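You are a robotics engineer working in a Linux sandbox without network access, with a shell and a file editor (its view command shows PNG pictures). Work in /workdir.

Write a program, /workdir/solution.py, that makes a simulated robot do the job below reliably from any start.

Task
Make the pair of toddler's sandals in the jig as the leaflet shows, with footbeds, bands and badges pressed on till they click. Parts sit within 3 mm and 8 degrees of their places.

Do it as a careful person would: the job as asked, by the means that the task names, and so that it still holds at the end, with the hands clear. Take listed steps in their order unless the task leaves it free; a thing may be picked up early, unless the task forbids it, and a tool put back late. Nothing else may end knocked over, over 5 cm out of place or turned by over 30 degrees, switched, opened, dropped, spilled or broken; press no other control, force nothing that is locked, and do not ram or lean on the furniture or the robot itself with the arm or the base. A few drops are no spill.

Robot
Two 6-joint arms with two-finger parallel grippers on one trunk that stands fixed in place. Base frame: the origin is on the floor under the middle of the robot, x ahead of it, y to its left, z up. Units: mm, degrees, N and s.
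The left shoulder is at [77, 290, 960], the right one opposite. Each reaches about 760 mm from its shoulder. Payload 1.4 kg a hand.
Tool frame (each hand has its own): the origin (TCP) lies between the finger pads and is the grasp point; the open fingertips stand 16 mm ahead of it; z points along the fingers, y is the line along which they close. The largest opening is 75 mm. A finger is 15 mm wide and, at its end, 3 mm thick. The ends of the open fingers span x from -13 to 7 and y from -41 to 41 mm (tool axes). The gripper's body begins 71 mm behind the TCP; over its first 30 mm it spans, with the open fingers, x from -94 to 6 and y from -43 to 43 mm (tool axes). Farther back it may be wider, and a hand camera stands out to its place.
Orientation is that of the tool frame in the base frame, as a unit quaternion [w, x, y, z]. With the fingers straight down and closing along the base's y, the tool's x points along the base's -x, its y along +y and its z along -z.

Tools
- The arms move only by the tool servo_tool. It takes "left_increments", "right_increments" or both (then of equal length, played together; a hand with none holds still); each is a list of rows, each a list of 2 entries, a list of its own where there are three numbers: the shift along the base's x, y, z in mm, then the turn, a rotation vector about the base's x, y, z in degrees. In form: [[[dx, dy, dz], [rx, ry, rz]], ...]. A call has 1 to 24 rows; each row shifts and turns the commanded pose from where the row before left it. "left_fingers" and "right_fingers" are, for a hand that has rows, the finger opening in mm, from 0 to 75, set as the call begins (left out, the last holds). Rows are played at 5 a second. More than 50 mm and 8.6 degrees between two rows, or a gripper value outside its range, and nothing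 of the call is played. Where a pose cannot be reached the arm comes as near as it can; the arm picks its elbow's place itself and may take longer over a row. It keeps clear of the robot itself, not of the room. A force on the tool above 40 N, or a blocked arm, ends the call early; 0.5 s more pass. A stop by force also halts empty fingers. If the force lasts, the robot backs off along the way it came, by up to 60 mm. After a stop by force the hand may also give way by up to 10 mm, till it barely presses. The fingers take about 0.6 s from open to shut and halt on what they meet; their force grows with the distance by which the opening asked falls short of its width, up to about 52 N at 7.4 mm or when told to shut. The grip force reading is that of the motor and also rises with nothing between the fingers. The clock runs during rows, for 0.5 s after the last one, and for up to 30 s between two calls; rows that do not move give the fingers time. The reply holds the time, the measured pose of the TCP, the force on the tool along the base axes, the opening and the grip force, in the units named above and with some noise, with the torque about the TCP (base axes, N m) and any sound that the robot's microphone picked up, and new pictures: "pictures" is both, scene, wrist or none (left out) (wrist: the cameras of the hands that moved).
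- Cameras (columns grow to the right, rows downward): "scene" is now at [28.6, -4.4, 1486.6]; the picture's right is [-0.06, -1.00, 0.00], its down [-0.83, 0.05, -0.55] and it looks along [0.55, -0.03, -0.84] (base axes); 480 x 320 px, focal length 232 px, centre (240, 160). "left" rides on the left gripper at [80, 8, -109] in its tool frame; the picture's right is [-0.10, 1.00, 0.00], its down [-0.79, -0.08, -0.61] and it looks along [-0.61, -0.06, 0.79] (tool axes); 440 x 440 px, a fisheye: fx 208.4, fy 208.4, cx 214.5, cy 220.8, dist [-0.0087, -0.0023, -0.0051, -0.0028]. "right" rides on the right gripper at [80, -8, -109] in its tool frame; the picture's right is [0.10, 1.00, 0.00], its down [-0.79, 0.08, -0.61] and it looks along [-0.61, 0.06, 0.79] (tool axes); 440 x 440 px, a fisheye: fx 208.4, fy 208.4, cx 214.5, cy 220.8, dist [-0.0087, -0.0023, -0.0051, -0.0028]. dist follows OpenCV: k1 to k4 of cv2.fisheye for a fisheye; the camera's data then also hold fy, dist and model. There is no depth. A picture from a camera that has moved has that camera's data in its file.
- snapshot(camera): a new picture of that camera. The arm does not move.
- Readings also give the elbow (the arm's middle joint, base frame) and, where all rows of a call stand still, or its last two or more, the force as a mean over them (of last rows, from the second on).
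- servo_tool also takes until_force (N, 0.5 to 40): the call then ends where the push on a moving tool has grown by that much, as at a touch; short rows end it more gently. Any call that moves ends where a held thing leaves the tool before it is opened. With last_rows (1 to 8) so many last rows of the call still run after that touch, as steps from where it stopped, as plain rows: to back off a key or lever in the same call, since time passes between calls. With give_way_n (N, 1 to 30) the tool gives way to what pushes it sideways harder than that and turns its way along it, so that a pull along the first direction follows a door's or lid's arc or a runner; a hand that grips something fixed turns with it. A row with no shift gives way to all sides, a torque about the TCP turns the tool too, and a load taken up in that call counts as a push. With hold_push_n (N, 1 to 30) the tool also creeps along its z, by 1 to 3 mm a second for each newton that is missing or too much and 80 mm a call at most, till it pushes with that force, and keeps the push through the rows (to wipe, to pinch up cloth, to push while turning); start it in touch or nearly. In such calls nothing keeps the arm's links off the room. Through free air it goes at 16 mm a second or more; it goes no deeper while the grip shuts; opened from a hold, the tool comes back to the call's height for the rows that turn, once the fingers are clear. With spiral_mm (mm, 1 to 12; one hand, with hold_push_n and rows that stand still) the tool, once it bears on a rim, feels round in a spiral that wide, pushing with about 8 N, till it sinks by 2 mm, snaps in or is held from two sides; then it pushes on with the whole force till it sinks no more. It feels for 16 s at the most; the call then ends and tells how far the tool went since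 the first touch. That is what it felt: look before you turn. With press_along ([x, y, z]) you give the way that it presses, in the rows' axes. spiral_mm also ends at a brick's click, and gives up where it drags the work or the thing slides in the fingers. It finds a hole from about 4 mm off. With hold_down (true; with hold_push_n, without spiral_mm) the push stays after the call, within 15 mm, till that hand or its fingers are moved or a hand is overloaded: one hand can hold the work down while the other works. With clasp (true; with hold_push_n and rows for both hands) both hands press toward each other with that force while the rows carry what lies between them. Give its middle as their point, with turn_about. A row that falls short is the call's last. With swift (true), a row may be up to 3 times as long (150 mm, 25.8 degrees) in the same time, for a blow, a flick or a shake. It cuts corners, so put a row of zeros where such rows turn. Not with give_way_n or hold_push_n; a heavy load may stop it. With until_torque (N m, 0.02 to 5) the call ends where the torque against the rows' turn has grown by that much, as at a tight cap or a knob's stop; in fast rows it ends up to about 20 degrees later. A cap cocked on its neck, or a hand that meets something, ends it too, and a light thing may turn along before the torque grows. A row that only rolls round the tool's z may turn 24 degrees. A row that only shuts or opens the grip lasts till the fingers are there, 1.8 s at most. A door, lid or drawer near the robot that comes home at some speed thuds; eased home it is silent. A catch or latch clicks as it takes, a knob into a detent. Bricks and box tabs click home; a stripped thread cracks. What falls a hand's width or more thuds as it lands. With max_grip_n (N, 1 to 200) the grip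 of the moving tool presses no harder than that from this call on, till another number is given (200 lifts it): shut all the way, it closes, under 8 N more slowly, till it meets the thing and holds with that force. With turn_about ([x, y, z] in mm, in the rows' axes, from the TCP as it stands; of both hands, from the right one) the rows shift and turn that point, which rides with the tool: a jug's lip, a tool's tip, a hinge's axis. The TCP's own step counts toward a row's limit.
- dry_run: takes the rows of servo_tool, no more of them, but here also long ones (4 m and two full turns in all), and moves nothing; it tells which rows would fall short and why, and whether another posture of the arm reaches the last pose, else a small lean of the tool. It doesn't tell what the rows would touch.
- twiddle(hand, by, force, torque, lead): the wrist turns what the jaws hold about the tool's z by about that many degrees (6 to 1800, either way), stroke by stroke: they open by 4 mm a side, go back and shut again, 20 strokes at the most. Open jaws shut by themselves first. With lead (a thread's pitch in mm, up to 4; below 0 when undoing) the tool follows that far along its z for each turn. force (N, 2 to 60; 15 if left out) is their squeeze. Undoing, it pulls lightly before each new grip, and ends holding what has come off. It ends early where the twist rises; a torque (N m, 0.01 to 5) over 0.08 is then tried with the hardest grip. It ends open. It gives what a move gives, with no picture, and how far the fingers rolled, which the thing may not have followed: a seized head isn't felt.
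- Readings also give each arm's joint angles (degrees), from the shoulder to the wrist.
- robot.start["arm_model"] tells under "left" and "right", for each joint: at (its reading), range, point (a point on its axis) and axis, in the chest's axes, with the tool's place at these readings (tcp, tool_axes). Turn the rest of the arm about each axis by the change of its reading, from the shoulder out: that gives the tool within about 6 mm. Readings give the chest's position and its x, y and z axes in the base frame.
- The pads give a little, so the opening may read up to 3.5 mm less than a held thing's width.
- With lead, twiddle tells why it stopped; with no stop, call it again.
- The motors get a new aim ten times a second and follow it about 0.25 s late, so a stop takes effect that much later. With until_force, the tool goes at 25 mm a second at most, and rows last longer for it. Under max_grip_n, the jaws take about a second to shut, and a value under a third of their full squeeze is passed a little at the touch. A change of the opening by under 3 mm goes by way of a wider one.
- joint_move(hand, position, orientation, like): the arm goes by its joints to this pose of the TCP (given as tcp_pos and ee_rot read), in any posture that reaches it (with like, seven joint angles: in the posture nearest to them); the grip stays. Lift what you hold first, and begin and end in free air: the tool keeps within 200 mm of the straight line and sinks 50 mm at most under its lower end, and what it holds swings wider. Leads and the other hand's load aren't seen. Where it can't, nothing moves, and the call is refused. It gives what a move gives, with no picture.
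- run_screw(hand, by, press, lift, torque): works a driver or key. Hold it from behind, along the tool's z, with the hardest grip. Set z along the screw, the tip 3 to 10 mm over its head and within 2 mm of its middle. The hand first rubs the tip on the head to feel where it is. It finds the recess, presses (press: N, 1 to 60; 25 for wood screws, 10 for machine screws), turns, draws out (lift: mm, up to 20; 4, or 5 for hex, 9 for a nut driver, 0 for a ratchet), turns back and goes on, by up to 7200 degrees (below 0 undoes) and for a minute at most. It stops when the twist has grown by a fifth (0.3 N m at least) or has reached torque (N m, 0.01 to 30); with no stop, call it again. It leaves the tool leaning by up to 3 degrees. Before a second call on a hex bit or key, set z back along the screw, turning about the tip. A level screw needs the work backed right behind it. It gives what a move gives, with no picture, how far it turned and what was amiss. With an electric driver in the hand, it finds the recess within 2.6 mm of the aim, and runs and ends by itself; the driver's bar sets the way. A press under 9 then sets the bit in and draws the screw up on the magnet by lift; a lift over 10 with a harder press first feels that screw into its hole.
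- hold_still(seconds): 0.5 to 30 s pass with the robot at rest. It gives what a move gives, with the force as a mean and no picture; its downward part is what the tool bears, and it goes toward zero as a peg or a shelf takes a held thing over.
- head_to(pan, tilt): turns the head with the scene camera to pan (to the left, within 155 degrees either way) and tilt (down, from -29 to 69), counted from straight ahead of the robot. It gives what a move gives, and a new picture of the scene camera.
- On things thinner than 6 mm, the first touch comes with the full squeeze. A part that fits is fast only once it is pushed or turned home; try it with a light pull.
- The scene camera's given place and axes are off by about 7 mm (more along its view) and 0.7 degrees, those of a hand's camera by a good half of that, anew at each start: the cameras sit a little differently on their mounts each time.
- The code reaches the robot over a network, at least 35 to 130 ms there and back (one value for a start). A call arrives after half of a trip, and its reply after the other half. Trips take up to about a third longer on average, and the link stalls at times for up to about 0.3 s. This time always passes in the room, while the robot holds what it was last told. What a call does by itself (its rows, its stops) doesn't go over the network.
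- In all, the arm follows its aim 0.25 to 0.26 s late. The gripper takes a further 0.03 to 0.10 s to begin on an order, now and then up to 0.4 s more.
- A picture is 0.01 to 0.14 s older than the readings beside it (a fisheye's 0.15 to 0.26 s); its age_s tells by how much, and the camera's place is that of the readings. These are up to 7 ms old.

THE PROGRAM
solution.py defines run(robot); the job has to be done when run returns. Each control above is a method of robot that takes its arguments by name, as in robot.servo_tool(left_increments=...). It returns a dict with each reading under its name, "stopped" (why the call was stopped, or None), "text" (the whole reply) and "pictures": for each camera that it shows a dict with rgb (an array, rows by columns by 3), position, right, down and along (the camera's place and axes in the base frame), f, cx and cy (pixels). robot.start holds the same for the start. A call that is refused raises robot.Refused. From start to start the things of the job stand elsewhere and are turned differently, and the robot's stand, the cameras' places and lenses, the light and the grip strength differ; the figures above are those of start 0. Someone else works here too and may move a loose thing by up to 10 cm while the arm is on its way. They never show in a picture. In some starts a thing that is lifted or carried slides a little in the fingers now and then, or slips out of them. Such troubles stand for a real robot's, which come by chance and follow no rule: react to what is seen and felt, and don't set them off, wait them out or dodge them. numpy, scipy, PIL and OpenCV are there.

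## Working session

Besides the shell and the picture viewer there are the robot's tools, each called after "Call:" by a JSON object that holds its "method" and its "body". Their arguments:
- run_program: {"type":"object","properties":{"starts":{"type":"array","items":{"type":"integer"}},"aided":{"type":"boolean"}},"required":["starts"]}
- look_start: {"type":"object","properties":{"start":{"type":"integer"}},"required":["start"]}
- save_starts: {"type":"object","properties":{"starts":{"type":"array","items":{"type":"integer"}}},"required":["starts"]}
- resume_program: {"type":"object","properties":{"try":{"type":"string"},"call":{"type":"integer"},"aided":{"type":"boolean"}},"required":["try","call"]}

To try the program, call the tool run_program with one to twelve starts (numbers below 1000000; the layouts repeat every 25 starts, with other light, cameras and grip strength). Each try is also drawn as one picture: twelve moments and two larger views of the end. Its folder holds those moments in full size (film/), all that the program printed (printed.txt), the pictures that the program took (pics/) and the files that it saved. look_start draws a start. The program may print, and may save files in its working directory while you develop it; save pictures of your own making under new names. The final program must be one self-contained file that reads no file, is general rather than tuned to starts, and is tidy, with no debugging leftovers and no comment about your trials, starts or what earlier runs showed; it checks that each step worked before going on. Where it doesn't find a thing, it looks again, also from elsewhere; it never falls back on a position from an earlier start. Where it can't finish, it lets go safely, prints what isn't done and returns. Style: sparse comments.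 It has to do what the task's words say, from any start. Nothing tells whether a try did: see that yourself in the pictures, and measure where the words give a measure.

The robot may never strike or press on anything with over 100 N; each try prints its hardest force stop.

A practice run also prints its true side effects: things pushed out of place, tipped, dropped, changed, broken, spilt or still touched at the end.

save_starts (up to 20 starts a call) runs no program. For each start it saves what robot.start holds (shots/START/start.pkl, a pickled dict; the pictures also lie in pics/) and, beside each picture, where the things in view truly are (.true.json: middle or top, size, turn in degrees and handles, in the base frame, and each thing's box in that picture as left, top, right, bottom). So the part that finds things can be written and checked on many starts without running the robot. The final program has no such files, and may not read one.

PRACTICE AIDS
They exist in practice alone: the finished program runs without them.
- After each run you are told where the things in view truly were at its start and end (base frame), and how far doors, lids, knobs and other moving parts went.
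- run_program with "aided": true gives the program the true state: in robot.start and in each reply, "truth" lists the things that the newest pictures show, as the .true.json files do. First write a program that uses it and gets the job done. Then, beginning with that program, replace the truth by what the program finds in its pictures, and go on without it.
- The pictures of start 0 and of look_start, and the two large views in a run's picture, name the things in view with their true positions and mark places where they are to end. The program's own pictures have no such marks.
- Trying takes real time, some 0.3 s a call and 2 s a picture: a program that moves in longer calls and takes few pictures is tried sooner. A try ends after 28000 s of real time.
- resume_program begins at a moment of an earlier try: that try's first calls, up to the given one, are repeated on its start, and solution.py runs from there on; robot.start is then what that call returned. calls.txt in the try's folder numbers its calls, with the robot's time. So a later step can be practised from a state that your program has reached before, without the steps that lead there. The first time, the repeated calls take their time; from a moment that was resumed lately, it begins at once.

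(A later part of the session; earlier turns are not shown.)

```bash
cd /workdir; cat src/c_vision.py
```

```text
# ---------------------------------------------------------------- pictures

# hue, its half width, least and greatest saturation
COLOURS = {'teal': (150, 13, 0.13, 1), 'green': (106, 22, 0.07, 1), 'blue': (197, 12.5, 0.1, 1),
           'purple': (238, 24, 0.09, 1), 'red': (-36, 16, 0.14, 1), 'orange': (-8, 10, 0.25, 1),
           'yellow': (23, 11, 0.15, 1), 'wood': (3, 14, 0.09, 0.42), 'table': (178, 22, 0.03, 0.22)}


def sample(image, pixels):
    grid = np.float32(pixels).reshape(-1, pixels.shape[-2], 2)
    values = cv2.remap(image, grid[..., 0], grid[..., 1], cv2.INTER_LINEAR)
    return values.reshape(pixels.shape[:-1] + image.shape[2:])


class View:
    """A picture with its lens, its colours balanced on a known grey."""

    def __init__(self, picture, grey):
        self.focal = np.array([picture['f'], picture.get('fy', picture['f'])])
        self.centre = np.array([picture['cx'], picture['cy']])
        self.dist = picture.get('dist')
        self.T = from_axes(picture['right'], picture['down'], picture['along'], picture['position'])
        self.image = cv2.GaussianBlur(np.float32(picture['rgb'] * grey.mean() / grey), (0, 0), 0.6)
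        r, g, b = cv2.GaussianBlur(self.image, (0, 0), 0.6).transpose(2, 0, 1)
        warm, green = (r - b) / (r + g + b + 15), (2 * g - r - b) / (r + g + b + 15) / 1.73
        self.hue, self.saturation = np.degrees(np.arctan2(green, warm)), np.hypot(warm, green)
        self.light = self.image[..., 1]
        self.glare = ramp(cv2.GaussianBlur(np.float32(picture['rgb'][..., 0]), (0, 0), 0.8), 235, 253)
        self.maps = {}
        table = self.light[self.like('table') > 0.9]
        self.level = np.percentile(table, 65) if len(table) > 2000 else 105.0

    def like(self, colour):
        """How much each pixel looks like a colour, from 0 to 1."""
        if colour not in self.maps:
            if colour == 'white':
                like = ramp(self.image.min(axis=2) / self.level, 1.0, 1.35) * ramp(self.saturation, 0.1, 0.06)
            elif colour == 'rim':
                like = ramp(self.image[..., 0] / self.level, 1.5, 1.0) * ramp(self.saturation, 0.16, 0.09)
            elif colour == 'dark':
                like = ramp(self.image.max(axis=2) / self.level, 1.15, 0.85) * ramp(self.saturation, 0.11, 0.05)
            else:
                hue, width, low, high = COLOURS[colour]
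                # Where the red channel clips, a colour is paler and more yellow.
                hue, low = hue + 7 * self.glare, low * (1 - 0.32 * self.glare)
                like = (ramp(np.abs(wrap(self.hue - hue)), width + 3, width - 3) * ramp(self.light, 8, 20)
                        * ramp(self.saturation, 0.75 * low, 1.25 * low) * ramp(self.saturation, 1.1 * high, 0.9 * high))
            self.maps[colour] = np.float32(like)
        return self.maps[colour]

    def stretch(self, angle):
        return 1 + angle ** 2 * np.polyval(self.dist[::-1], np.minimum(angle, 1.4) ** 2)

    def project(self, points):
        X = put(inv(self.T), points)
        off = size(X[..., :2]) + 1e-9
        angle = np.arctan2(off, X[..., 2])
        return X[..., :2] * (angle * self.stretch(angle) / off)[..., None] * self.focal + self.centre

    def rays(self, pixels):
        m = (np.asarray(pixels, float) - self.centre) / self.focal
        if self.dist is None:
            return unit(np.concatenate([m, np.ones_like(m[..., :1])], axis=-1)) @ self.T[:3, :3].T
        angle = size(m)
        for _ in range(5):
            angle = size(m) / self.stretch(angle)
        X = np.concatenate([unit(m) * np.sin(angle)[..., None], np.cos(angle)[..., None]], axis=-1)
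        return X @ self.T[:3, :3].T

    def on_level(self, pixels, z):
        rays = self.rays(pixels)
        return self.T[:3, 3] + rays * ((z - self.T[2, 3]) / np.minimum(rays[..., 2], -1e-3))[..., None]

    def shows(self, pixels, margin=8):
        inside = np.all((pixels > margin) & (pixels < np.array(self.light.shape[::-1]) - 1 - margin), axis=-1)
        return inside if self.dist is None else inside & (size(pixels - self.centre) < 226 - margin)

    def blobs(self, colour):
        mask = cv2.morphologyEx(np.uint8(self.like(colour) > 0.5), cv2.MORPH_CLOSE, np.ones((3, 3)))
        count, labels, stats, _ = cv2.connectedComponentsWithStats(mask)
        for k in range(1, count):
            if stats[k, cv2.CC_STAT_AREA] >= 12:
                blob = np.uint8(labels == k)
                if colour in ('green', 'red'):
                    cv2.fillConvexPoly(blob, cv2.convexHull(cv2.findNonZero(blob)), 1)
                yield blob > 0 if colour in ('teal', 'orange') else ndimage.binary_fill_holes(blob)

    def normals(self, points, directions, outward_hint):
        pixels = self.project(points)
        along = unit(self.project(points + 0.05 * directions) - pixels)
        normals = np.c_[-along[:, 1], along[:, 0]]
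        return pixels, normals * np.sign(dot(normals, self.project(points + 0.05 * outward_hint) - pixels))[:, None]

    def seek_edges(self, pixels, normals, reach, colour, by_shade):
        """Along each normal, the nearest clear step from the colour to another (or from light to dark)."""
        t = np.arange(-reach - 3, reach + 3.01, 0.5)
        line = pixels[:, None] + normals[:, None] * t[:, None]
        side = np.c_[-normals[:, 1], normals[:, 0]][:, None]
        rgb = sum(sample(self.image, line + k * side) for k in (-1, 0, 1)) / 3
        like = sum(sample(self.like(colour), line + k * side) for k in (-1, 0, 1)) / 3
        step = size(rgb[:, 8:-4] - rgb[:, 4:-8])
        inner, outer = rgb[:, 2:-10, 1], rgb[:, 10:-2, 1]
        shade = ramp((inner - outer) / (inner + 5), 0, 0.16) * like[:, 1:-11]
        fits = np.where(by_shade[:, None], shade, like[:, 1:-11] - like[:, 11:-1])
        if colour == 'wood':
            fits *= sample(self.like('table'), line)[:, 12:]
        peak = np.zeros(step.shape, bool)
        peak[:, 1:-1] = (step[:, 1:-1] >= step[:, :-2]) & (step[:, 1:-1] > step[:, 2:])
        score = np.where(peak & (fits > 0.3), fits * np.sqrt(step) * np.exp(-0.5 * (t[6:-6] / reach) ** 2), 0)
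        rows, best = np.arange(len(pixels)), np.clip(score.argmax(axis=1), 1, step.shape[1] - 2)
        a, b, c = (step[rows, best + k] for k in (-1, 0, 1))
        return t[6:-6][best] + 0.25 * (a - c) / np.minimum(a - 2 * b + c, -1e-6), score[rows, best] > 0


def hidden(eye, rays, limit, solids):
    mask = np.zeros(len(rays), bool)
    for solid, T in solids:
        mask |= solid.blocks(T, eye, rays, limit)
    return mask


def visible_edges(view, shape, T, solids):
    """Edge samples of a shape at T that the view shows clear of the other solids."""
    eye, rows = put(inv(T), view.T[:3, 3]), shape.samples
    rays = rows[:, :3] - eye
    top, wall = dot(rows[:, 6:9], rays) < 0, dot(rows[:, 9:12], rays) < 0
    wall_pixels = -dot(rows[:, 9:12], rays) * shape.height * view.focal[0] / dot(rays, rays)
    inner = top & ((rows[:, 12] == MARK) | ((rows[:, 12] == CREASE) & (wall_pixels > 4)))
    keep = inner | ((top != wall) & (rows[:, 12] != MARK))
    if shape.small:
        # A top face that is seen edge-on mirrors what lies behind it.
        keep &= (rows[:, 8] < 0.99) | (np.abs(unit(rays)[:, 2]) > 0.22)
    rows, rays, inner = rows[keep], rays[keep], inner[keep]
    out = unit(np.cross(rows[:, 3:6], rays))
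    out *= np.sign(dot(out, rows[:, 9:12] + rows[:, 6:9] * ~inner[:, None]))[:, None]
    R, eye = T[:3, :3].T, view.T[:3, 3]
    points, rays, out, directions = put(T, rows[:, :3]), rays @ R, out @ R, rows[:, 3:6] @ R
    pixel = size(rays) / view.focal[0]
    aside = out * pixel[:, None]
    keep = view.shows(view.project(points)) & (size(rays) < np.where((rows[:, 12] == MARK) | (shape.colour == 'rim'), 230, 520))
    keep &= inner | ~(shape.blocks(T, eye, rays + 1.2 * aside) | shape.blocks(T, eye, rays + 3 * aside))
    for k in (-3, 3):
        keep[keep] = ~hidden(eye, (rays + k * aside)[keep], 0.97, solids)
    length = rows[:, 13] * size(np.cross(directions, unit(rays))) / pixel
    weight = np.minimum(length / 2.5, 1) * np.where(rows[:, 12] == MARK, 0.3, 1)
    return rows[keep, :3], rows[keep, 3:6], out[keep] @ R.T, inner[keep], weight[keep]


def finger_edges(width):
    rows = []
    for a, b in zip(FINGER, FINGER[1:]):
        for side in (1, -1):
            ends = (np.array([a, b]) + (0, width / 2, 0)) * (1, side, 1)
            middle = np.array([0, side * (width / 2 + 5), -22])
            rows += [np.r_[p, unit(ends[1] - ends[0]), unit(p - middle)] for p in spread(*ends, 2.5)]
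    rows = np.array(rows)
    return rows[:, :3], rows[:, 3:6], rows[:, 6:], np.zeros(len(rows), bool), np.ones(len(rows))


def climb(score, start, moves, steps):
    """Pattern search for the highest score."""
    best, p = score(start), start
    for step in steps:
        for move in np.vstack([np.diag(moves), -np.diag(moves)]) * step:
            trial = score(p + move)
            if trial > best:
                best, p = trial, p + move
    return best, p


def overlap(a, b):
    return (a & b).sum() / max((a | b).sum(), 1)


def match_blob(view, blob, shape, attitude, floor, solids):
    """Best overlap of a colour blob with a shape that rests on a level, and the pose that gives it."""
    x, y, w, h = cv2.boundingRect(np.uint8(blob))
    pad, stride = max(w, h) // 2 + 4, max(1, max(w, h) // 26)
    grid = np.mgrid[x - pad:x + w + pad:stride, y - pad:y + h + pad:stride].reshape(2, -1).T
    grid, eye = grid[view.shows(grid, 2)], view.T[:3, 3]
    grid = grid[~hidden(eye, view.rays(grid), np.inf, solids)]
    rays, seen = view.rays(grid), blob[grid[:, 1], grid[:, 0]]
    if seen.sum() < 8:
        return 0.0, EYE
    base = pose(-put(attitude, shape.middle)) @ attitude
    level = floor - put(base, shape.corners)[:, 2].min()
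    period = shape.period if attitude is EYE else 360

    def placed(p):
        return at(p[0], p[1], level, p[2]) @ base

    def centre(mask):
        return view.on_level(grid[mask].mean(axis=0), level)[:2]

    def score(p):
        return overlap(shape.blocks(placed(p), eye, rays), seen)

    guesses = [np.r_[centre(seen), yaw] for yaw in range(0, max(period, 1), 15)]
    for p in guesses * 2:
        mask = shape.blocks(placed(p), eye, rays)
        if mask.any():
            p[:2] += centre(seen) - centre(mask)
    moves = (shape.radius / 80 + 0.2, shape.radius / 80 + 0.2, bool(period))
    best, p = max((climb(score, p, moves, (4, 4, 4, 2, 2, 1, 1)) for p in sorted(guesses, key=score)[-2:]),
                  key=lambda item: item[0])
    return best, placed(p)


# ---------------------------------------------------------------- estimation

class Belief:
    """Mean and covariance of all unknowns."""

    def __init__(self):
        self.x, self.P = np.zeros(0), np.zeros((0, 0))

    def add(self, sigma, mean=0.0):
        cells = np.arange(len(sigma)) + len(self.x)
        self.x, self.P = np.pad(self.x, (0, len(sigma))), np.pad(self.P, (0, len(sigma)))
        self.reset(cells, sigma, mean)
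        return cells

    def reset(self, cells, sigma, mean=0.0):
        self.fade(cells, 0.0, sigma)
        self.x[cells] = mean

    def fade(self, cells, keep, sigma):
        """Let the cells drift towards fresh noise of that size."""
        self.x[cells] *= keep
        self.P[cells] *= keep
        self.P[:, cells] *= keep
        self.loosen(cells, np.multiply(sigma, np.sqrt(1 - keep ** 2)))

    def save(self):
        return self.x.copy(), self.P.copy()

    def restore(self, saved):
        self.x, self.P = saved[0].copy(), saved[1].copy()

    def loosen(self, cells, sigma):
        self.P[cells, cells] += np.square(sigma)

    def measure(self, function, sigma):
        """Take in that the function of the unknowns is zero."""
        value = function(self.x)
        slope = np.array([function(self.x + 1e-4 * e) - value for e in np.eye(len(self.x))]) / 1e-4
        gain = self.P @ slope / (slope @ self.P @ slope + sigma ** 2)
        self.x, self.P = self.x - gain * value, self.P - np.outer(gain, slope @ self.P)

    def twists(self, function, cells):
        """Derivative of a pose by the cells, as twists (turn, shift) about the world's origin."""
        back, J = inv(function(self.x)), np.zeros((6, len(self.x)))
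        for cell in cells:
            x = self.x.copy()
            x[cell] += 1e-4
            D = function(x) @ back
            J[:, cell] = np.r_[D[2, 1], D[0, 2], D[1, 0], D[:3, 3]] / 1e-4
        return J


class Part:
    """A thing with a pose in the world or, while held, in a hand."""

    def __init__(self, belief, name, shape, T=None):
        self.belief, self.name, self.shape, self.base = belief, name, shape, T
        self.cells = belief.add(np.zeros(6))
        self.holder = None
        self.done = False

    def locate(self, T, sigma, holder=None):
        self.base, self.holder = T, holder
        self.belief.reset(self.cells, sigma)

    def local(self, x=None):
        pivot = PINCH if self.holder else self.base[:3, 3]
        return nudge(pose(pivot), (self.belief.x if x is None else x)[self.cells]) @ pose(-pivot) @ self.base

    def pose(self, x=None):
        return self.holder.tool(x) @ self.local(x) if self.holder else self.local(x)

    def centre(self):
        return put(self.pose(), self.shape.middle)

    def twists(self):
        return self.belief.twists(self.pose, np.r_[self.cells, self.holder.cells] if self.holder else self.cells)


def edge_terms(view, colour, blur, T, edges, reach):
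    """Information about a thing's twist from its edges, and the share of them found in place."""
    points, directions, out, by_shade, weight = edges
    if len(points) < 4:
        return np.zeros((6, 6)), np.zeros(6), None
    points = put(T, points)
    pixels, normals = view.normals(points, directions @ T[:3, :3].T, out @ T[:3, :3].T)
    offset, found = view.seek_edges(pixels, normals, reach, colour, by_shade)
    slope = np.stack([dot(view.project(points + 0.01 * e) - pixels, normals) / 0.01 for e in np.eye(3)], axis=1)
    # The last two unknowns take up how much blur widens outlines and shaded edges.
    A = np.c_[np.cross(points, slope), slope, ~by_shade, by_shade]
    trust = weight * found / (1 + (offset / max(0.6, reach / 4)) ** 2) / (0.3 + 0.08 * reach) ** 2
    trust /= (1 + (size(points - view.T[:3, 3]) / 260) ** 4) * (6 if colour == 'rim' else 1)
    H, b = A.T @ (A * trust[:, None]), A.T @ (trust * offset)
    share = H[:6, 6:] @ np.linalg.inv(H[6:, 6:] + np.diag([1 / blur ** 2, 10.0]))
    agree = weight @ (found & (np.abs(offset) < 1.3)) / weight.sum() if weight.sum() > 5 else None
    return H[:6, :6] - share @ H[6:, :6], b[:6] - share @ b[6:], agree
```

```bash
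cd /workdir; cat src/d_arm.py src/e_parts.py
```

```text
# ---------------------------------------------------------------- arms

STILL = np.zeros(6)
PLAY = 0.165
BODY_PATCH = np.s_[375:425, 190:250]
DETOURS = sorted(itertools.product(range(-200, 81, 10), range(-40, 41, 5)), key=lambda d: np.hypot(d[0], 2.5 * d[1]))
LOCAL_ERROR = (0.9, 0.9, 0.9, 0.2, 0.2, 0.2)


class Arm:
    """One arm: its readings, the model of where its tool truly is, and its moves."""

    def __init__(self, robot, belief, name):
        self.robot, self.belief, self.name = robot, belief, name
        self.side = 1 if name == 'left' else -1
        self.pivot = EYE
        self.rest = hand_pose((270, 290, 1020), 0, 8) if self.side > 0 else hand_pose((230, -510, 1020), -45, 8)
        self.stand = belief.add((15, 15, 15, 1.2, 1.2, 2))
        self.zero = belief.add([2.2] * 6)
        self.sag = belief.add((0, 0.03, 0.03, 0.4, 0.4, 0), (0, 0.04, 0.04, 0.7, 0.7, 0))
        self.slack = belief.add([0.03], PLAY)
        self.local = belief.add(LOCAL_ERROR)
        self.mount = belief.add((3.1, 1.6, 3.7, 0.3, 0.3, 0.3))
        self.cells = np.r_[self.stand, self.zero, self.sag, self.slack, self.local]
        self.reading = self.held = None
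        self.trail, self.clicks = 0.0, 0
        self.grey = 3 * robot.start['pictures'][name]['rgb'][BODY_PATCH].mean(axis=(0, 1))
        self.read(robot.start)

    def read(self, reply):
        w, x, y, z = reply[self.name + '_ee_rot']
        T = pose(reply[self.name + '_tcp_pos'], np.degrees(Rotation.from_quat([x, y, z, w]).as_rotvec()))
        q = joints_for(T, self.side)[0]
        if self.reading is not None:
            moved = gap(self.reading, T)
            self.belief.fade(self.local, np.exp(-size(moved[:3]) / 300 - size(moved[3:]) / 60 - 0.01), LOCAL_ERROR)
            # The first joint has play: the link trails its motor.
            self.trail = np.clip(self.trail - (q[0] - self.q[0]) / PLAY, -1, 1)
        self.reply, self.reading, self.q = reply, T, q
        self.load = weight_torques(q, self.side)
        self.force = np.array(reply[self.name + '_force'])
        self.width = reply[self.name + '_width']

    def listen(self, reply):
        """Count the catches that are heard to take, less those that come undone."""
        sounds = str(reply.get('heard'))
        self.clicks += sounds.count('snap') + sounds.count('click') - sounds.count('pop')

    def world(self, x):
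        return nudge(self.pivot, x[self.stand]) @ inv(self.pivot)

    def tool(self, x=None):
        x = self.belief.x if x is None else x
        q = self.q + x[self.zero] + x[self.sag] * self.load
        q[:1] += x[self.slack] * self.trail
        return nudge(self.world(x) @ chain(q, self.side)[-1], x[self.local])

    def tips(self, x=None):
        """The height of the fingertips."""
        return put(self.tool(x), TIP_CORNERS)[:, 2].min()

    def camera(self, x=None):
        x = self.belief.x if x is None else x
        return self.tool(x) @ nudge(MOUNT[self.side], x[self.mount])

    def bearing(self, point):
        return np.degrees(np.arctan2(point[1] - 300 * self.side, point[0] - 60))

    def posed(self, q):
        other = copy.copy(self)
        other.q, other.load = q, weight_torques(q, self.side)
        return other

    def joints(self, T):
        """The joint readings at which the tool truly is at T, and the span of the arm there."""
        x = self.belief.x
        q, span = joints_for(inv(self.world(x)) @ T, self.side)
        return q - x[self.zero] - x[self.sag] * weight_torques(q, self.side), span

    def follows(self, P, margin=2.0):
        """Whether a command is within the joints' ranges and clear of the robot's own platform."""
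        q, span = joints_for(P, self.side)
        if span > 514 - margin or np.any((q < JOINT_RANGE[:, 0] + margin) | (q > JOINT_RANGE[:, 1] - margin)):
            return False
        x, y, z = put(P, hand_points(75)).T
        return not np.any((x < 166 + margin) & (np.abs(y) < 450) & (z < 858) | (np.hypot(x - 60, np.abs(y) - 300) < 82))

    def reaches(self, T, margin=4.0):
        return joints_for(T, self.side)[1] < 545 and self.follows(self.command(T), margin)

    def doubt(self, T):
        """How much a picture taken at T would tell about the arm's errors."""
        J = self.belief.twists(self.posed(self.joints(T)[0]).camera, np.r_[self.stand, self.zero, self.sag, self.mount])
        J = np.vstack([J[:3] * 280, J[3:] + np.cross(J[:3].T, T[:3, 3]).T])
        return np.linalg.slogdet(np.eye(6) + J @ self.belief.P @ J.T)[1]

    def command(self, T):
        """The pose that the readings show while the tool truly is at T."""
        q = joints_for(T, self.side)[0]
        return chain(q, self.side)[-1] @ inv(self.posed(q).tool()) @ T

    def play(self, rows, width=None, **options):
        """Play rows of shifts and turns; returns why the robot stopped them, or None."""
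        if width is not None:
            options[self.name + '_fingers'] = float(np.clip(width, 0, 75))
        for k in range(0, len(rows), 24):
            options[self.name + '_increments'] = [[row[:3].tolist(), row[3:].tolist()] for row in rows[k:k + 24]]
            try:
                reply = self.robot.servo_tool(**options)
            except self.robot.Refused as refusal:
                raise Trouble(f'the {self.name} arm refused a move: {refusal}') from None
            self.read(reply)
            self.listen(reply)
            if reply['stopped'] or 'out of reach' in reply['text']:
                return reply['stopped'] or 'out of reach'
        return None

    def shift(self, step, pace=25.0, rest=2, **options):
        step = np.r_[step, np.zeros(6 - len(step))]
        count = int(max(size(step[:3]) / pace, size(step[3:]) / 7)) + 1
        return self.play([step / count] * count + [STILL] * rest, **options)

    def step_to(self, T):
        """The change of the command that brings the tool to T, play and the command's lead included."""
        now, goal = self.joints(self.tool())[0], self.joints(T)[0]
        if abs(goal[0] - now[0]) > 0.03:
            goal[0] += self.belief.x[self.slack][0] * (self.trail + np.sign(goal[0] - now[0]))
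        return gap(chain(now, self.side)[-1], chain(goal, self.side)[-1])

    def move(self, T, **options):
        return self.shift(self.step_to(T), **options)

    def settle(self, T, within, tries=4, point=(0, 0, 0)):
        """Creep until a point that rides on the tool is where it would be with the tool at T."""
        for _ in range(tries):
            miss = put(T, point) - put(self.tool(), point)
            if max(size(miss[:2]), abs(miss[2]) / 1.7, size(gap(self.tool(), T)[3:]) / 1.2) < within:
                return
            if self.move(T):
                raise Trouble(f'the {self.name} arm met something')

    def eased(self, T, rise, clear):
        """A pose near T at its safe height, leaned or drawn in or out till the arm can have it."""
        outward = unit(np.r_[T[:2, 3] - (60, 300 * self.side), 0])
        for shift, lean in DETOURS:
            P = nudge(T, np.r_[outward * shift, np.cross(outward, UP) * lean])
            P = lifted(P, rise(P))
            if self.reaches(P, 3) and clear(P):
                return P
        return lifted(T, rise(T))

    def travel(self, T, rise, clear, **options):
        """Up to the safe height, across in joint space, and down to T."""
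        last = self.joints(T)[0]
        count = int(max(np.abs(last - self.q).max() / 3, size(gap(self.tool(), T)[:3]) / 10)) + 1
        joints = np.linspace(self.q, last, count + 1)
        way = [self.eased(self.posed(q).tool(), rise, clear) for q in joints]
        for k, end in ((0, self.tool()), (-1, T)):
            way[k] = lifted(way[k], max(end[2, 3] - way[k][2, 3], 0))
        path = [self.reading] + [self.command(P) for P in way + [T]]
        steps = np.array([gap(A, B) for A, B in zip(path, path[1:])])
        # The first joint slows down before it stops, or its link would be thrown across the play.
        turn = np.r_[0, np.abs(np.diff(joints[:, 0])) / (0.5 + 0.4 * np.abs(joints[1:, 0] - last[0])), 0]
        time = np.r_[0, np.cumsum(np.max([size(steps[:, :3]) / (20 if self.held else 40), size(steps[:, 3:]) / 8, turn], axis=0))]
        places = np.interp(np.linspace(0, time[-1], int(time[-1]) + 2), time, np.arange(len(path)))
        path = [nudge(path[k], steps[k] * (place - k)) for place in places for k in [min(int(place), len(steps) - 1)]]
        stopped = self.play([gap(A, B) for A, B in zip(path, path[1:])] + [STILL] * 2, **options)
        if stopped:
            raise Trouble(f'the {self.name} arm was stopped on its way: {stopped}')

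    def feel_down(self, depth, stray=np.inf):
        """Sink slowly by at most that depth; returns whether the tool met something.

        The joints' friction can stop a move as well, so only a second stop at one height counts.
        """
        start, last, clicks = self.reading[:3, 3], np.inf, self.clicks
        for force in (6, 9, 9, 10, 11, 12):
            if not self.shift((0, 0, start[2] - depth - self.reading[2, 3]), pace=1.5, rest=0, until_force=force):
                return False
            if last - self.reading[2, 3] < 1.2 or self.clicks > clicks or size(self.reading[:2, 3] - start[:2]) > stray:
                break
            last = self.reading[2, 3]
        return True

    def push(self, force, rows=(STILL,) * 3, **options):
        """Keep pushing down with that force while the rows are played."""
        self.play(rows, hold_push_n=force, press_along=[0, 0, -1], **options)

    def unload(self):
        for _ in range(5):
            if self.force[2] > 5:
                self.shift((0, 0, (self.force[2] - 2) / 2))

    def snapshot(self):
        reply = self.robot.snapshot(camera=self.name)
        self.listen(reply)
        picture = reply['pictures'][self.name]
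        self.grey += picture['rgb'][BODY_PATCH].mean(axis=(0, 1))
        view = View(picture, self.grey)
        view.T = self.camera()
        return view

    def solids(self):
        T = self.tool()
        return [(prism, T) for prism in gripper_shape(self.width)]


def track(arm, view, parts, others=(), reaches=(6, 4, 3, 2, 2), fingers=False):
    """Fit the parts' edges to the view and update the belief. Returns the share found for each."""
    belief = arm.belief
    prior, P = belief.x.copy(), belief.P
    camera = belief.twists(arm.camera, np.r_[arm.cells, arm.mount])
    items = [(part.shape.colour, 1.5 if part.shape.small else 0.25, part.pose, part.twists() - camera) for part in parts]
    if fingers:
        items.append(('dark', 0.2, arm.tool, belief.twists(arm.tool, arm.cells) - camera))
    gripper = gripper_shape(arm.width)
    for k, reach in enumerate(reaches):
        view.T = arm.camera()
        if k % 2 == 0:
            solids = {p: (p.shape, p.pose()) for p in (*parts, *others) if p.shape is not PLATE}
            hand = [(prism, arm.tool()) for prism in gripper]
            edges = [visible_edges(view, part.shape, part.pose(), hand + [s for p, s in solids.items() if p is not part])
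                     for part in parts] + [finger_edges(arm.width)] * fingers
        H, b, shares = np.zeros_like(P), np.zeros_like(prior), []
        for (colour, blur, where, J), found in zip(items, edges):
            info, pull, share = edge_terms(view, colour, blur, where(), found, reach)
            H += J.T @ info @ J
            b += J.T @ pull
            shares.append(share)
        after = np.linalg.solve(np.eye(len(P)) + P @ H, P)
        belief.x = prior + after @ (b + H @ (belief.x - prior))
    belief.P = (after + after.T) / 2
    view.T = arm.camera()
    return dict(zip(parts, shares))


# ---------------------------------------------------------------- the parts list

LEANS = (12, 20, 4, 28, -5, 34, 40, 45, -14, 49, -24, 55, -33, 61)
Grip = collections.namedtuple('Grip', 'x y yaw width tips final', defaults=[True])


class Grasp:
    """A grip with the fingers at one lean; T is the tool's pose in the piece's frame."""

    def __init__(self, grip, lean):
        self.width, self.tips, self.final, self.lean = grip.width, grip.tips, grip.final, lean
        T = hand_pose((grip.x, grip.y, 0), grip.yaw, lean) @ pose(-PINCH)
        self.T = lifted(T, grip.tips - put(T, TIP_CORNERS)[:, 2].min())
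        self.opening = min(grip.width + 18, 75)


class Piece(Part):
    """A part of the sandals: where it belongs on its support, and how it is handled.

    entry is how far above its seat it first meets the support. A grip that is not final only
    serves to move it about the bench. pads are points on its top to press on. hooks are rounds
    (x, y, radius) whose edge a fingertip can draw it by; those of no radius are pockets.
    """

    def __init__(self, belief, name, shape, support, seat, entry, grips, pads=((0, 0),), hooks=(), clicks=False):
        super().__init__(belief, name, shape)
        self.support, self.seat, self.entry, self.clicks = support, seat, entry, clicks
        self.grasps = [Grasp(grip, lean) for lean in LEANS for grip in grips]
        self.pads, self.hooks = [(x, y, shape.height) for x, y in pads], hooks
        self.side = 1 if name.startswith('left') else -1
        self.last_seen = self.ground = None
        self.covered = self.swapped = False

    def goal(self):
        return self.support.pose() @ self.seat

    def stack(self):
        """The piece and all that it will rest on."""
        return [self] + (self.support.stack() if isinstance(self.support, Piece) else [self.support])

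    def lose(self):
        self.last_seen = self.centre()
        self.base = self.holder = None


def parts_list(belief, jig):
    """The pieces in the leaflet's order."""
    steps = [[] for _ in range(6)]
    for side, word, low, high, badge in ((1, 'left', 'orange', 'teal', ('star', 'yellow', 5, 6.5)),
                                         (-1, 'right', 'teal', 'orange', ('flower', 'purple', 6, 8.3))):
        def add(step, name, *details, **options):
            steps[step].append(Piece(belief, f'{word} {name}', *details, **options))
            return steps[step][-1]

        def waist(tips):
            return [Grip(-30, 0, yaw, 64.5, tips) for yaw in (0, 180)]

        pads = [(6, 0), (52, -20 * side), (-83, 0)]
        sole = add(0, 'sole', foot_shape('white', SOLE_HEIGHT, POCKETS, side), jig,
                   at(SEAT_X, side * SEAT_Y, PLATE_HEIGHT), RIM_HEIGHT, waist(8.5), pads, [(MODULE_X, 0, 0), (CUSHION_X, 0, 0)])
        for name, shape, x, grips in (('light module', MODULE, MODULE_X, [(0, 30), (90, 22)]),
                                      ('squeaker', SQUEAKER, SQUEAKER_X, [(0, 16)]),
                                      ('heel cushion', CUSHION, CUSHION_X, [(0, 26)])):
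            add(1, name, shape, sole, at(x, 0, SOLE_HEIGHT - POCKET), POCKET,
                [Grip(0, 0, yaw, width, POCKET + 1) for yaw, width in grips], hooks=[(0, 0, size(shape.corners[:, :2]).max())])
        bed = add(2, 'footbed', foot_shape('blue', BED_HEIGHT, SLOTS, side), sole, at(0, 0, SOLE_HEIGHT), 9,
                  waist(3), pads, [(-65, 0, 28), (-15, 0, 34), (28, 0, 39), (55, -11 * side, 25)], clicks=True)
        for step, name, shape, x, span, tips in (
                (3, 'low band', band_shape(low, 69, 46, 29.4), LOW_X, 69, 16),
                (4, 'high band', band_shape(high, 60, 58, 37.7, [circle(0, 0, 4, 16)]), HIGH_X, 60, 23)):
            band = add(step, name, shape, bed, at(x, 0, BED_HEIGHT - TAB), TAB,
                       [Grip(0, 0, 0, span, tips), Grip(0, -6, 90, 28, shape.height - 15, False),
                        Grip(0, 8 - span / 2, 90, 28, shape.height - 22, False)], clicks=True)
        add(5, f'{badge[0]} badge', badge_shape(*badge[1:]), band, at(0, 0, band.shape.height - 6), 6,
            [Grip(0, 0, yaw, 21, 7.5) for yaw in (0, 180)], clicks=True)
    return [piece for step in steps for piece in step]
```

```bash
cd /workdir; cat src/f_bench.py src/g_plan.py
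```

```text
# ---------------------------------------------------------------- the bench

WALL = 540.0
BADGE_SPACING = 61.0
Sighting = collections.namedtuple('Sighting', 'score shape T weight')


class Bench:
    """What is known about the jig and the things around it, and the looking that tells it."""

    def __init__(self, robot):
        self.robot, self.belief = robot, Belief()
        self.arms = [Arm(robot, self.belief, name) for name in ('left', 'right')]
        self.pieces, self.fixed, self.obstacles = [], [], {}
        self.vantages = itertools.cycle(((0, 0, 300), (40, -70, 260), (-30, 60, 240)))
        self.busy = self.jig = self.leaflet = None

    def park(self, arm):
        self.go(arm, arm.rest, width=75)

    def go(self, arm, T, **options):
        """Take the hand to T, round the leaflet; a load is carried low, a bare hand goes over everything."""
        load = put(arm.held.local(), arm.held.shape.samples[::4, :3]) if arm.held else np.zeros((0, 3))
        points = np.vstack([hand_points(round(arm.width) if arm.held else 75), load])
        things = self.things([arm.held])
        top = max([put(where, shape.corners)[:, 2].max() for shape, where in things] + [TABLE + 65])

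        def rise(P):
            placed = put(P, points)
            if not arm.held:
                return max(top + 25 - placed[:, 2].min(), 0)
            return 20 + (relief[tuple(np.clip(np.int32(placed[:, :2].T / 5 + 200), 0, 399))] - placed[:, 2]).max()

        relief = np.full((400, 400), TABLE)
        for shape, where in things if arm.held else ():
            corners = put(where, shape.corners)
            mask = cv2.fillConvexPoly(np.zeros((400, 400), np.uint8), cv2.convexHull(np.int32(corners[:, 1::-1] / 5 + 200)), 1)
            relief = np.maximum(relief, cv2.dilate(mask, cv2.getStructuringElement(cv2.MORPH_ELLIPSE, (11, 11))) * corners[:, 2].max())
        arm.travel(T, rise, lambda P: self.inside(put(P, points)) > 15, **options)

    def inside(self, points):
        """How far the points keep from the wall and the leaflet."""
        if self.jig is None:
            return np.inf
        return min(WALL - put(inv(self.jig), points)[:, 1].max(), LEAFLET.distance(self.leaflet, points) - 6)

    def use(self, arm):
        """Get the other arm out of the way."""
        if self.busy not in (None, arm):
            self.park(self.busy)
        self.busy = arm

    def find_jig(self):
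        for pan in (None, 0, 25, -25):
            reply = self.robot.snapshot(camera='scene') if pan is None else self.robot.head_to(pan=pan, tilt=58)
            rgb = reply['pictures']['scene']['rgb'] + 1.0
            view = View(reply['pictures']['scene'], np.median(rgb / rgb.sum(axis=2, keepdims=True), axis=(0, 1)))
            score, T = self.match_plate(view, [], at(490, 0, TABLE), 450)
            if score > 0.7:
                return self.set_jig(T, view)
        raise Trouble('the jig is not in sight')

    def match_plate(self, view, solids, near, within):
        found = [match_blob(view, blob, PLATE, EYE, TABLE, solids) for blob in view.blobs('wood') if blob.sum() > 600]
        found = [(score, at(*T[:3, 3], wrap(heading(T), 180))) for score, T in found]
        return max((item for item in found if size(gap(near, item[1]) * (1, 1, 0, 0, 0, within / 20)) < within),
                   key=lambda item: item[0], default=(0, EYE))

    def set_jig(self, T, view):
        self.jig = T
        self.fixed = [Part(self.belief, 'jig', PLATE, T)]
        self.fixed += [Part(self.belief, 'rim', rim_shape(side), T @ at(SEAT_X, side * SEAT_Y, PLATE_HEIGHT))
                       for side in (1, -1)]
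        self.pieces = parts_list(self.belief, self.fixed[0])
        self.obstacles = {NEXT_JOB: T}
        for arm in self.arms:
            arm.pivot = T
        self.arms[0].rest = hand_pose((270, min(T[1, 3] + WALL - 130, 480), 1020), 10, 8)
        # The leaflet's stand is what hides the bench behind the jig.
        grid = np.mgrid[0:view.light.shape[1]:2, 0:view.light.shape[0]:2].reshape(2, -1).T
        x, y = put(inv(T), view.on_level(grid, TABLE))[:, :2].T
        grid = grid[(x > 120) & (x < 340) & (np.abs(y) < 330)]
        rays, seen = view.rays(grid), view.like('table')[grid[:, 1], grid[:, 0]] < 0.5
        p = climb(lambda p: overlap(LEAFLET.blocks(T @ at(p[0], p[1], 0, p[2]), view.T[:3, 3], rays), seen),
                  np.array([255.0, 0, 0]), (2, 3, 0.6), (4,) * 7 + (2, 2, 2, 1, 1, 1))[1]
        self.leaflet = T @ at(p[0], p[1], 0, p[2])

    def viewpoint(self, arm, point, distance, swing, lean, roll=0.0):
        """A tool pose whose camera has the point in clear view, below the fingers."""
        back = np.array([0.24, 0, -0.97]) * distance - (80, 0, -109)
        return hand_pose(point, arm.bearing(point) + swing, lean, roll) @ pose(back)

    def calibrate(self, arm):
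        """Learn the camera's mount from the fingers and the arm's errors from views of the jig."""
        self.use(arm)
        centre = put(self.jig, (-10, 0, PLATE_HEIGHT))
        views = [self.viewpoint(arm, centre, *choice) for choice in itertools.product(
            (280, 240), (0, -35, 35, -70, 70), (5, 15, 25, 35, 45), (0, -12, 12))]
        views = [T for T in views if T[2, 3] > TABLE + 115 and self.room(T, 75, []) > 40]
        for k in range(6):
            ranked = sorted(views, key=lambda T: 8 * T[2, 2] - arm.doubt(T)) if k else views
            self.go(arm, next(T for T in ranked if arm.reaches(T, 10)))
            view = arm.snapshot()
            if k < 2:
                track(arm, view, [], reaches=(12, 10, 8, 6, 4, 3, 2, 2), fingers=True)
            if k == 0:
                score, T = self.match_plate(view, arm.solids(), self.jig, 90)
                if score > 0.6:
                    self.belief.x[arm.stand] += gap(T, self.jig)
            track(arm, view, self.fixed[:1], self.fixed, reaches=(24, 18, 12, 8, 6, 4, 3, 2))
            track(arm, view, self.fixed[1:], fingers=k > 1)

    def known(self):
        return [piece for piece in self.pieces if piece.base is not None]

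    def things(self, ignore):
        return [(p.shape, p.pose()) for p in self.known() + self.fixed[:1] if p not in ignore] + list(self.obstacles.items())

    def room(self, T, width, things):
        """How far a hand at T keeps from the wall, the leaflet, the bench and the things on it."""
        points = put(T, hand_points(round(width)))
        gaps = [self.inside(points), points[hand_points(round(width))[:, 2] < -30, 2].min() - TABLE]
        return min(gaps + [shape.distance(where, points) for shape, where in things
                           if size(put(where, shape.middle) - T[:3, 3]) < 170 + shape.radius])

    def space(self, shape, T, things):
        """How far a shape that lies at T keeps from the things around it and from the bench's edges."""
        def outline(shape, T):
            return put(T, shape.samples[::3, :3]) * (1, 1, 0) + (0, 0, TABLE + 5)

        points = outline(shape, T)
        x, y, _ = put(inv(self.jig), points).T
        gaps = [self.inside(points), x.min() + 240, 510 - y.max()]
        for other, where in things:
            if size(put(where, other.middle) - T[:3, 3]) < other.radius + shape.radius + 50:
                gaps += [other.distance(where, points), shape.distance(T, outline(other, where))]
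        return min(gaps)

    def look_at(self, point, distance, arm=None):
        """Bring a camera to where it sees the point well; returns that arm and the view."""
        near = sorted(self.arms, key=lambda a: abs(point[1] - 300 * a.side) - 150 * (a is self.busy))
        for arm in [arm] if arm else near:
            for farther, lean, swing in itertools.product((0, 50, 110), (8, 16, 24, 32, 40, 48), (0, -25, 25, -50, 50)):
                T = self.viewpoint(arm, point, distance + farther, swing, lean)
                if arm.reaches(T, 8) and T[2, 3] > TABLE + 75 and self.room(T, 75, self.things([])) > 20:
                    self.use(arm)
                    self.go(arm, T, width=75)
                    return arm, arm.snapshot()
        raise Trouble('no camera gets a view of that place')

    def on_bench(self, point):
        x, y, _ = put(inv(self.jig), point)
        return -260 < x < 300 and -610 < y < 530 and LEAFLET.distance(self.leaflet, [point]) > -5

    def sightings(self, arm, view, shapes, near=None, within=np.inf):
        """For each blob in the view that no known piece explains, the shapes that it may be."""
        found, solids, eye = [], arm.solids(), view.T[:3, 3]
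        for colour in sorted({shape.colour for shape in shapes}):
            known = [(p.shape, p.pose()) for p in self.known() if p.shape.colour == colour]
            for blob in view.blobs(colour):
                pixels = np.argwhere(blob)[:, ::-1]
                point = view.on_level(pixels.mean(axis=0), TABLE + 15)
                area = len(pixels) * (size(point - eye) / view.focal[0]) ** 2
                if not self.on_bench(point) or (near is not None and size(point[:2] - near[:2]) > within):
                    continue
                if hidden(eye, view.rays(pixels[::len(pixels) // 60 + 1]), np.inf, known).mean() > 0.3:
                    continue
                for shape in shapes:
                    if shape.colour == colour and 0.2 < area / shape.radius ** 2 < 5:
                        score, T = match_blob(view, blob, shape, EYE, TABLE + shape.floor, solids)
                        rays = put(T, shape.corners) - eye
                        shown = np.mean(view.shows(view.project(eye + rays)) & ~hidden(eye, rays, 1, solids))
                        if score > 0.4:
                            found.append(Sighting(score, shape, T, shown ** 3 * (350 / size(T[:3, 3] - eye)) ** 2))
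        return found

    def survey(self):
        """Look over the whole bench and give each missing piece the blob that fits it best."""
        found, wanted = [], [piece for piece in self.pieces if piece.base is None]
        dx, dy, distance = next(self.vantages)
        for y, x in ((380, -130), (380, 110), (170, 110), (130, -130), (-130, -130), (-170, 110), (-390, 110), (-390, -130)):
            arm, view = self.look_at(put(self.jig, (x + dx, y + dy, 0)), distance)
            found += self.sightings(arm, view, {piece.shape for piece in wanted})
        places = []
        for item in sorted(found, key=lambda item: -item.weight * item.score ** 6):
            same = [place for place in places if place[0].shape.colour == item.shape.colour
                    and size(place[0].T[:2, 3] - item.T[:2, 3]) < 14 + 0.45 * item.shape.radius]
            same[0].append(item) if same else places.append([item])
        flowers = [place[0].T[:2, 3] for place in places if place[0].shape.colour == 'purple']
        offers = []
        for (k, place), piece in itertools.product(enumerate(places), wanted):
            items = [item for item in place if item.shape is piece.shape]
            if items:
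                T = items[0].T
                weights = np.array([item.weight * item.score ** 4 for item in items])
                score = weights @ [item.score for item in items] / (weights.sum() + 0.02)
                if piece.shape.floor:
                    # The badges stand side by side in their holder.
                    score += 0.3 * any(abs(size(T[:2, 3] - flower) - BADGE_SPACING) < 9 for flower in flowers)
                offers.append((score + 2e-5 * piece.side * put(inv(self.jig), T[:3, 3])[1], k, piece, T))
        taken = set()
        for score, k, piece, T in sorted(offers, key=lambda offer: -offer[0]):
            if score > 0.45 and not {k, piece} & taken:
                taken |= {k, piece}
                self.sight(piece, T)
                say('survey', piece.name, score, T[:3, 3], heading(T))
        badges = [piece.centre() for piece in self.known() if piece.shape.floor]
        if len(badges) == 2 and HOLDER not in self.obstacles:
            self.obstacles[HOLDER] = at(*np.mean(badges, axis=0)[:2], TABLE, heading(self.jig))

    def sight(self, piece, T):
        if piece.shape.floor:
            T = at(*T[:3, 3], heading(self.jig))
        piece.locate(T, (6, 6, 0.2, 0.1, 0.1, 8 * bool(piece.shape.period)))
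        piece.ground = TABLE + (HOLDER.height if piece.shape.floor else 0)

    def resight(self, arm, view, piece):
        """Look for a missing piece near where it was."""
        found = self.sightings(arm, view, [piece.shape], piece.last_seen, 190)
        best = max(found, key=lambda item: item.score * item.weight ** 0.1, default=None)
        say('resight', piece.name, [(round(item.score, 2), round(item.weight, 2), item.T[:3, 3]) for item in found])
        if best and best.score > 0.65 and best.weight > 0.3:
            self.sight(piece, best.T)

    def find(self, piece):
        if piece.last_seen is not None:
            self.resight(*self.look_at(piece.last_seen, 280), piece)
        if piece.base is None:
            self.survey()
        if piece.base is None:
            raise Trouble(f'the {piece.name} is not in sight')

    def notice(self, arm, view):
        """Keep up with loose pieces that someone has moved."""
        eye = view.T[:3, 3]
        for piece in [p for p in self.known() if not p.done and not p.holder]:
            points = put(piece.pose(), (piece.shape.samples[::2, :3] - piece.shape.middle) * 0.85 + piece.shape.middle)
            pixels = view.project(points)
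            solids = arm.solids() + [(p.shape, p.pose()) for p in self.known() if p is not piece]
            shown = view.shows(pixels) & ~hidden(eye, points - eye, 1, solids)
            if shown.mean() > 0.7 and size(piece.centre() - eye) < 300:
                if sample(view.like(piece.shape.colour), pixels[shown]).mean() < 0.08:
                    say('gone', piece.name)
                    piece.lose()
                    self.resight(arm, view, piece)

    def tell_apart(self, arm, view, piece):
        """Swap the places of two like-coloured pieces if this one is in truth the other."""
        for other in self.pieces:
            if other.shape.colour == piece.shape.colour and other is not piece and not other.done:
                here, piece.base = piece.base, None
                found = self.sightings(arm, view, [piece.shape, other.shape], here[:3, 3], 45)
                piece.base = here
                say('apart', piece.name, [(item.shape is piece.shape, round(item.score, 3)) for item in found])
                best = max(found, key=lambda item: item.score + 0.015 * (item.shape is piece.shape), default=None)
                if best and best.shape is other.shape and best.score > 0.75 and not piece.swapped:
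                    piece.lose() if other.base is None else self.sight(piece, other.pose())
                    self.sight(other, best.T)
                    piece.swapped = True
                    raise Trouble(f'that is the {other.name}')

    def confirm(self, arm, view, piece):
        """Fit a loose piece to the view, where it is believed to lie or else where its colour shows."""
        for least in (0.55 if piece.shape.small else 0.7, 0.45):
            saved = self.belief.save()
            parts = [piece] + self.fixed[:int(size(piece.centre()[:2] - self.jig[:2, 3]) < 260)]
            share = track(arm, view, parts, self.known() + self.fixed, (9, 6, 4, 3, 2, 2))[piece] or 0
            say('confirm', piece.name, share, piece.centre())
            if share > least:
                return
            self.belief.restore(saved)
            piece.lose()
            if least > 0.45:
                self.resight(arm, view, piece)
            if piece.base is None:
                raise Trouble(f'the {piece.name} is not where it was')

    def refit(self, arm, view, piece, sigma):
        """Fit a piece that may have shifted by about sigma; returns the share of its edges found."""
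        others = [p for p in self.known() if p.done or not piece.holder]
        saved, back = self.belief.save(), (arm.tool() if piece.holder else EYE)[:3, :3].T
        right = view.T[:3, 0]
        across = unit(np.cross(piece.centre() - view.T[:3, 3], right))
        best = (track(arm, view, [piece], others, (3, 2, 2))[piece] or 0) + 0.1, self.belief.save(), None
        for shift, pitch in itertools.product((0, -3.5, 3.5, -7, 7), (0,) if piece.shape.small else (0, -9, 9)):
            if best[0] > 0.9 + 0.1 * (shift == pitch == 0):
                break
            self.belief.restore(saved)
            # The outline of a small piece tells next to nothing of its tilt.
            self.belief.loosen(piece.cells, np.minimum(sigma, (9, 9, 9, 0.5, 0.5, 9)) if piece.shape.small else sigma)
            self.belief.x[piece.cells] += np.r_[back @ across * shift, back @ right * pitch]
            share = track(arm, view, [piece], others, (7, 4, 3, 2))[piece] or 0
            best = max(best, (share, self.belief.save(), (shift, pitch)), key=lambda fit: fit[0])
        self.belief.restore(best[1])
        say('refit', piece.name, best[0], best[2], self.belief.x[piece.cells])
        return best[0]


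# ---------------------------------------------------------------- planning

def awkwardness(point):
    """How far a place is from where either arm works best."""
    return abs(np.hypot(point[0] - 60, abs(point[1]) - 300) - 385)


class Planner(Bench):
    """Chooses arms, grasps and spots."""

    def cost(self, arm, T, width, things, margin=5.0):
        """How awkward it is to have the hand at T; infinite where it cannot be there."""
        if size(T[:2, 3] - self.arms[arm.side > 0].rest[:2, 3]) < 260 + 2 * margin:
            return np.inf
        if not (arm.reaches(T, margin) and arm.reaches(lifted(T, 55), margin)):
            return np.inf
        room = self.room(T, width, things)
        q, span = arm.joints(T)
        return np.inf if room < margin / 4 - 0.5 else 6 / np.clip(room, 0.5, 12) + (q[5] / 110) ** 2 + max(span - 480, 0) / 30

    def cheapest(self, arm, piece, where, G, width, things, margin=5.0):
        """The least cost of holding the piece at a place with the tool at G, and the twin pose that has it."""
        return min(((self.cost(arm, where @ twin @ G, width, things, margin), twin) for twin in piece.shape.twins()),
                   key=lambda item: item[0])

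    def around(self, piece):
        """What the hand must keep clear of at the piece."""
        return self.things(piece.stack() if size(piece.pose()[:3, 3] - piece.goal()[:3, 3]) < 25 else [piece])

    def holds(self, piece, where, things, choices=None):
        """The costs of the arms and grasps that can have the piece at a place."""
        costs = {(arm, grasp): self.cheapest(arm, piece, where, grasp.T, grasp.opening, things)[0] + abs(grasp.lean - 14) / 30
                 for arm, grasp in choices or itertools.product(self.arms, piece.grasps)}
        return {choice: cost for choice, cost in costs.items() if cost < np.inf}

    def spots(self, piece):
        """Free places on the bench where the piece can lie, the handiest first."""
        here, things = piece.centre()[:2], self.things([piece])
        places = [here] + [put(self.jig, (x, y, 0))[:2] for x in range(-200, 161, 20) for y in range(-460, 461, 20)]
        places.sort(key=lambda p: size(p - here) / 4 + size(p - self.jig[:2, 3]) / 4 + awkwardness(p))
        for least, stride in ((16, 2), (8, 1)):
            for place, yaw in itertools.product(places[::stride], range(0, piece.shape.period or 1, 20)):
                spot = at(*place, TABLE, yaw) @ pose(-piece.shape.middle * (1, 1, 0))
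                if awkwardness(place) < 170 and self.space(piece.shape, spot, things) > least:
                    yield spot

    def plan(self, piece):
        """An arm and a grasp for the piece, and a spot where it must be taken anew, if any."""
        takes = self.holds(piece, piece.pose(), self.around(piece))
        gives = self.holds(piece, piece.goal(), self.things(piece.stack()),
                           [(arm, grasp) for arm in self.arms for grasp in piece.grasps if grasp.final])
        plans = [(takes[choice] + gives[choice], *choice, None) for choice in takes if choice in gives]
        if takes and gives and min([plan[0] for plan in plans], default=np.inf) > 9:
            choices = sorted(takes, key=takes.get)[:8] + sorted(gives, key=gives.get)[:5]
            for spot in self.spots(piece):
                costs = self.holds(piece, spot, self.things([piece]), choices)
                first = [(takes[choice] + costs[choice], *choice) for choice in costs if choice in takes]
                second = [gives[choice] + costs[choice] for choice in costs if choice in gives]
                if first and second:
                    cost, arm, grasp = min(first, key=lambda item: item[0])
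                    plans.append((cost + min(second) + 3, arm, grasp, spot))
                if len(plans) > 8:
                    break
        return min(plans, key=lambda plan: plan[0], default=[None])[1:]

    def pointing(self, point, things, way=STILL[:3], yaw=None):
        """The cost, arm and pose that put the shut fingertips on a point and draw them along a way."""
        best = np.inf, None, None
        for arm, lean, spin in itertools.product(self.arms, (8, 22, 35, 45, 52, 58, 63), (0, 90, -90)):
            for swing in (0, -45, 45, -90, 90) if yaw is None else [wrap(yaw - arm.bearing(point))]:
                penalty = lean / 25 + abs(swing) / 60 + abs(spin) / 90
                if penalty < best[0]:
                    T = hand_pose(point, arm.bearing(point) + swing, lean) @ pose((0, 0, -TIP), (0, 0, spin))
                    T = lifted(T, point[2] - put(T, TIP_CORNERS)[:, 2].min())
                    cost = penalty + self.cost(arm, T, 0, things, 3)
                    for share in (1, 0.5):
                        cost += cost < best[0] and self.cost(arm, pose(way * share) @ T, 0, things, 9) / 2
                    best = min(best, (cost, arm, T), key=lambda item: item[0])
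        return best

    def strokes(self, piece):
        """Points to hook the piece at, ways to draw it, where it ends then and the yaw that the hand needs."""
        things, start = self.things([piece]), piece.pose()
        least = min(8, self.space(piece.shape, start, things) - 1)
        for (x, y, radius), side, turn in itertools.product(piece.hooks, range(0, 360, 20), (0, -30, 30)):
            ray = put(at(x, y, piece.shape.height - 5, side), lattice((radius, radius * 1.4 + 8, 12), (0, 0, 1), (0, 0, 1)))
            point = next((p for p in ray if not radius or piece.shape.distance(EYE, [p]) > 7), None)
            if point is None or turn and radius < 20:
                continue
            yaw, end = heading(start) + side + turn, start
            step = put(at(0, 0, 0, yaw), (-10, 0, 0))
            for count in range(1, 10 if radius else 13):
                end = dragged(end, point if radius else (x, y, 0), piece.shape.middle, piece.shape.radius / 2, step)
                if self.space(piece.shape, end, things) < least:
                    break
                if count % 3 == 0:
                    yield put(start, point), step * (count + 1.2), end, yaw if radius else None

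    def plan_drag(self, piece):
        """An arm, its pose at the piece and a way that draw the piece to where a hand can take it."""
        things, choices = self.things([piece]), []
        for point, way, end, yaw in sorted(self.strokes(piece), key=lambda stroke: awkwardness(stroke[2][:2, 3])):
            cost, arm, T = self.pointing(point, things, way, yaw)
            if arm:
                takes = self.holds(piece, end, things)
                ease = min(takes.values()) - min(len(takes), 8) if takes else 20
                choices.append((ease + awkwardness(end[:2, 3]) / 30 + cost / 2 + size(way) / 100, arm, T, way, end))
            if len(choices) > 25:
                break
        if not choices:
            raise Trouble(f'the {piece.name} is out of reach')
        return min(choices, key=lambda choice: choice[0])[1:]

    def plan_room(self, piece):
        """A neighbour that is in the piece's way, an arm and a grasp for it, and a spot to move it to."""
        loose = [p for p in self.known() if p is not piece and not p.done and not p.shape.floor]
        for other in sorted(loose, key=lambda p: size(p.centre() - piece.centre()) + p.shape.radius)[:7]:
            here, other.base = other.base, None
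            plan = self.plan(piece)
            other.base = here
            takes = plan and self.holds(other, other.pose(), self.around(other))
            for spot in self.spots(other) if takes else ():
                if min(size(spot[:2, 3] - T[:2, 3]) for T in (piece.pose(), plan[2]) if T is not None) > 170:
                    costs = self.holds(other, spot, self.things([other]), takes)
                    if costs and min(costs.values()) < 3:
                        return other, *min(costs, key=lambda choice: costs[choice] + takes[choice]), spot
        return None
```

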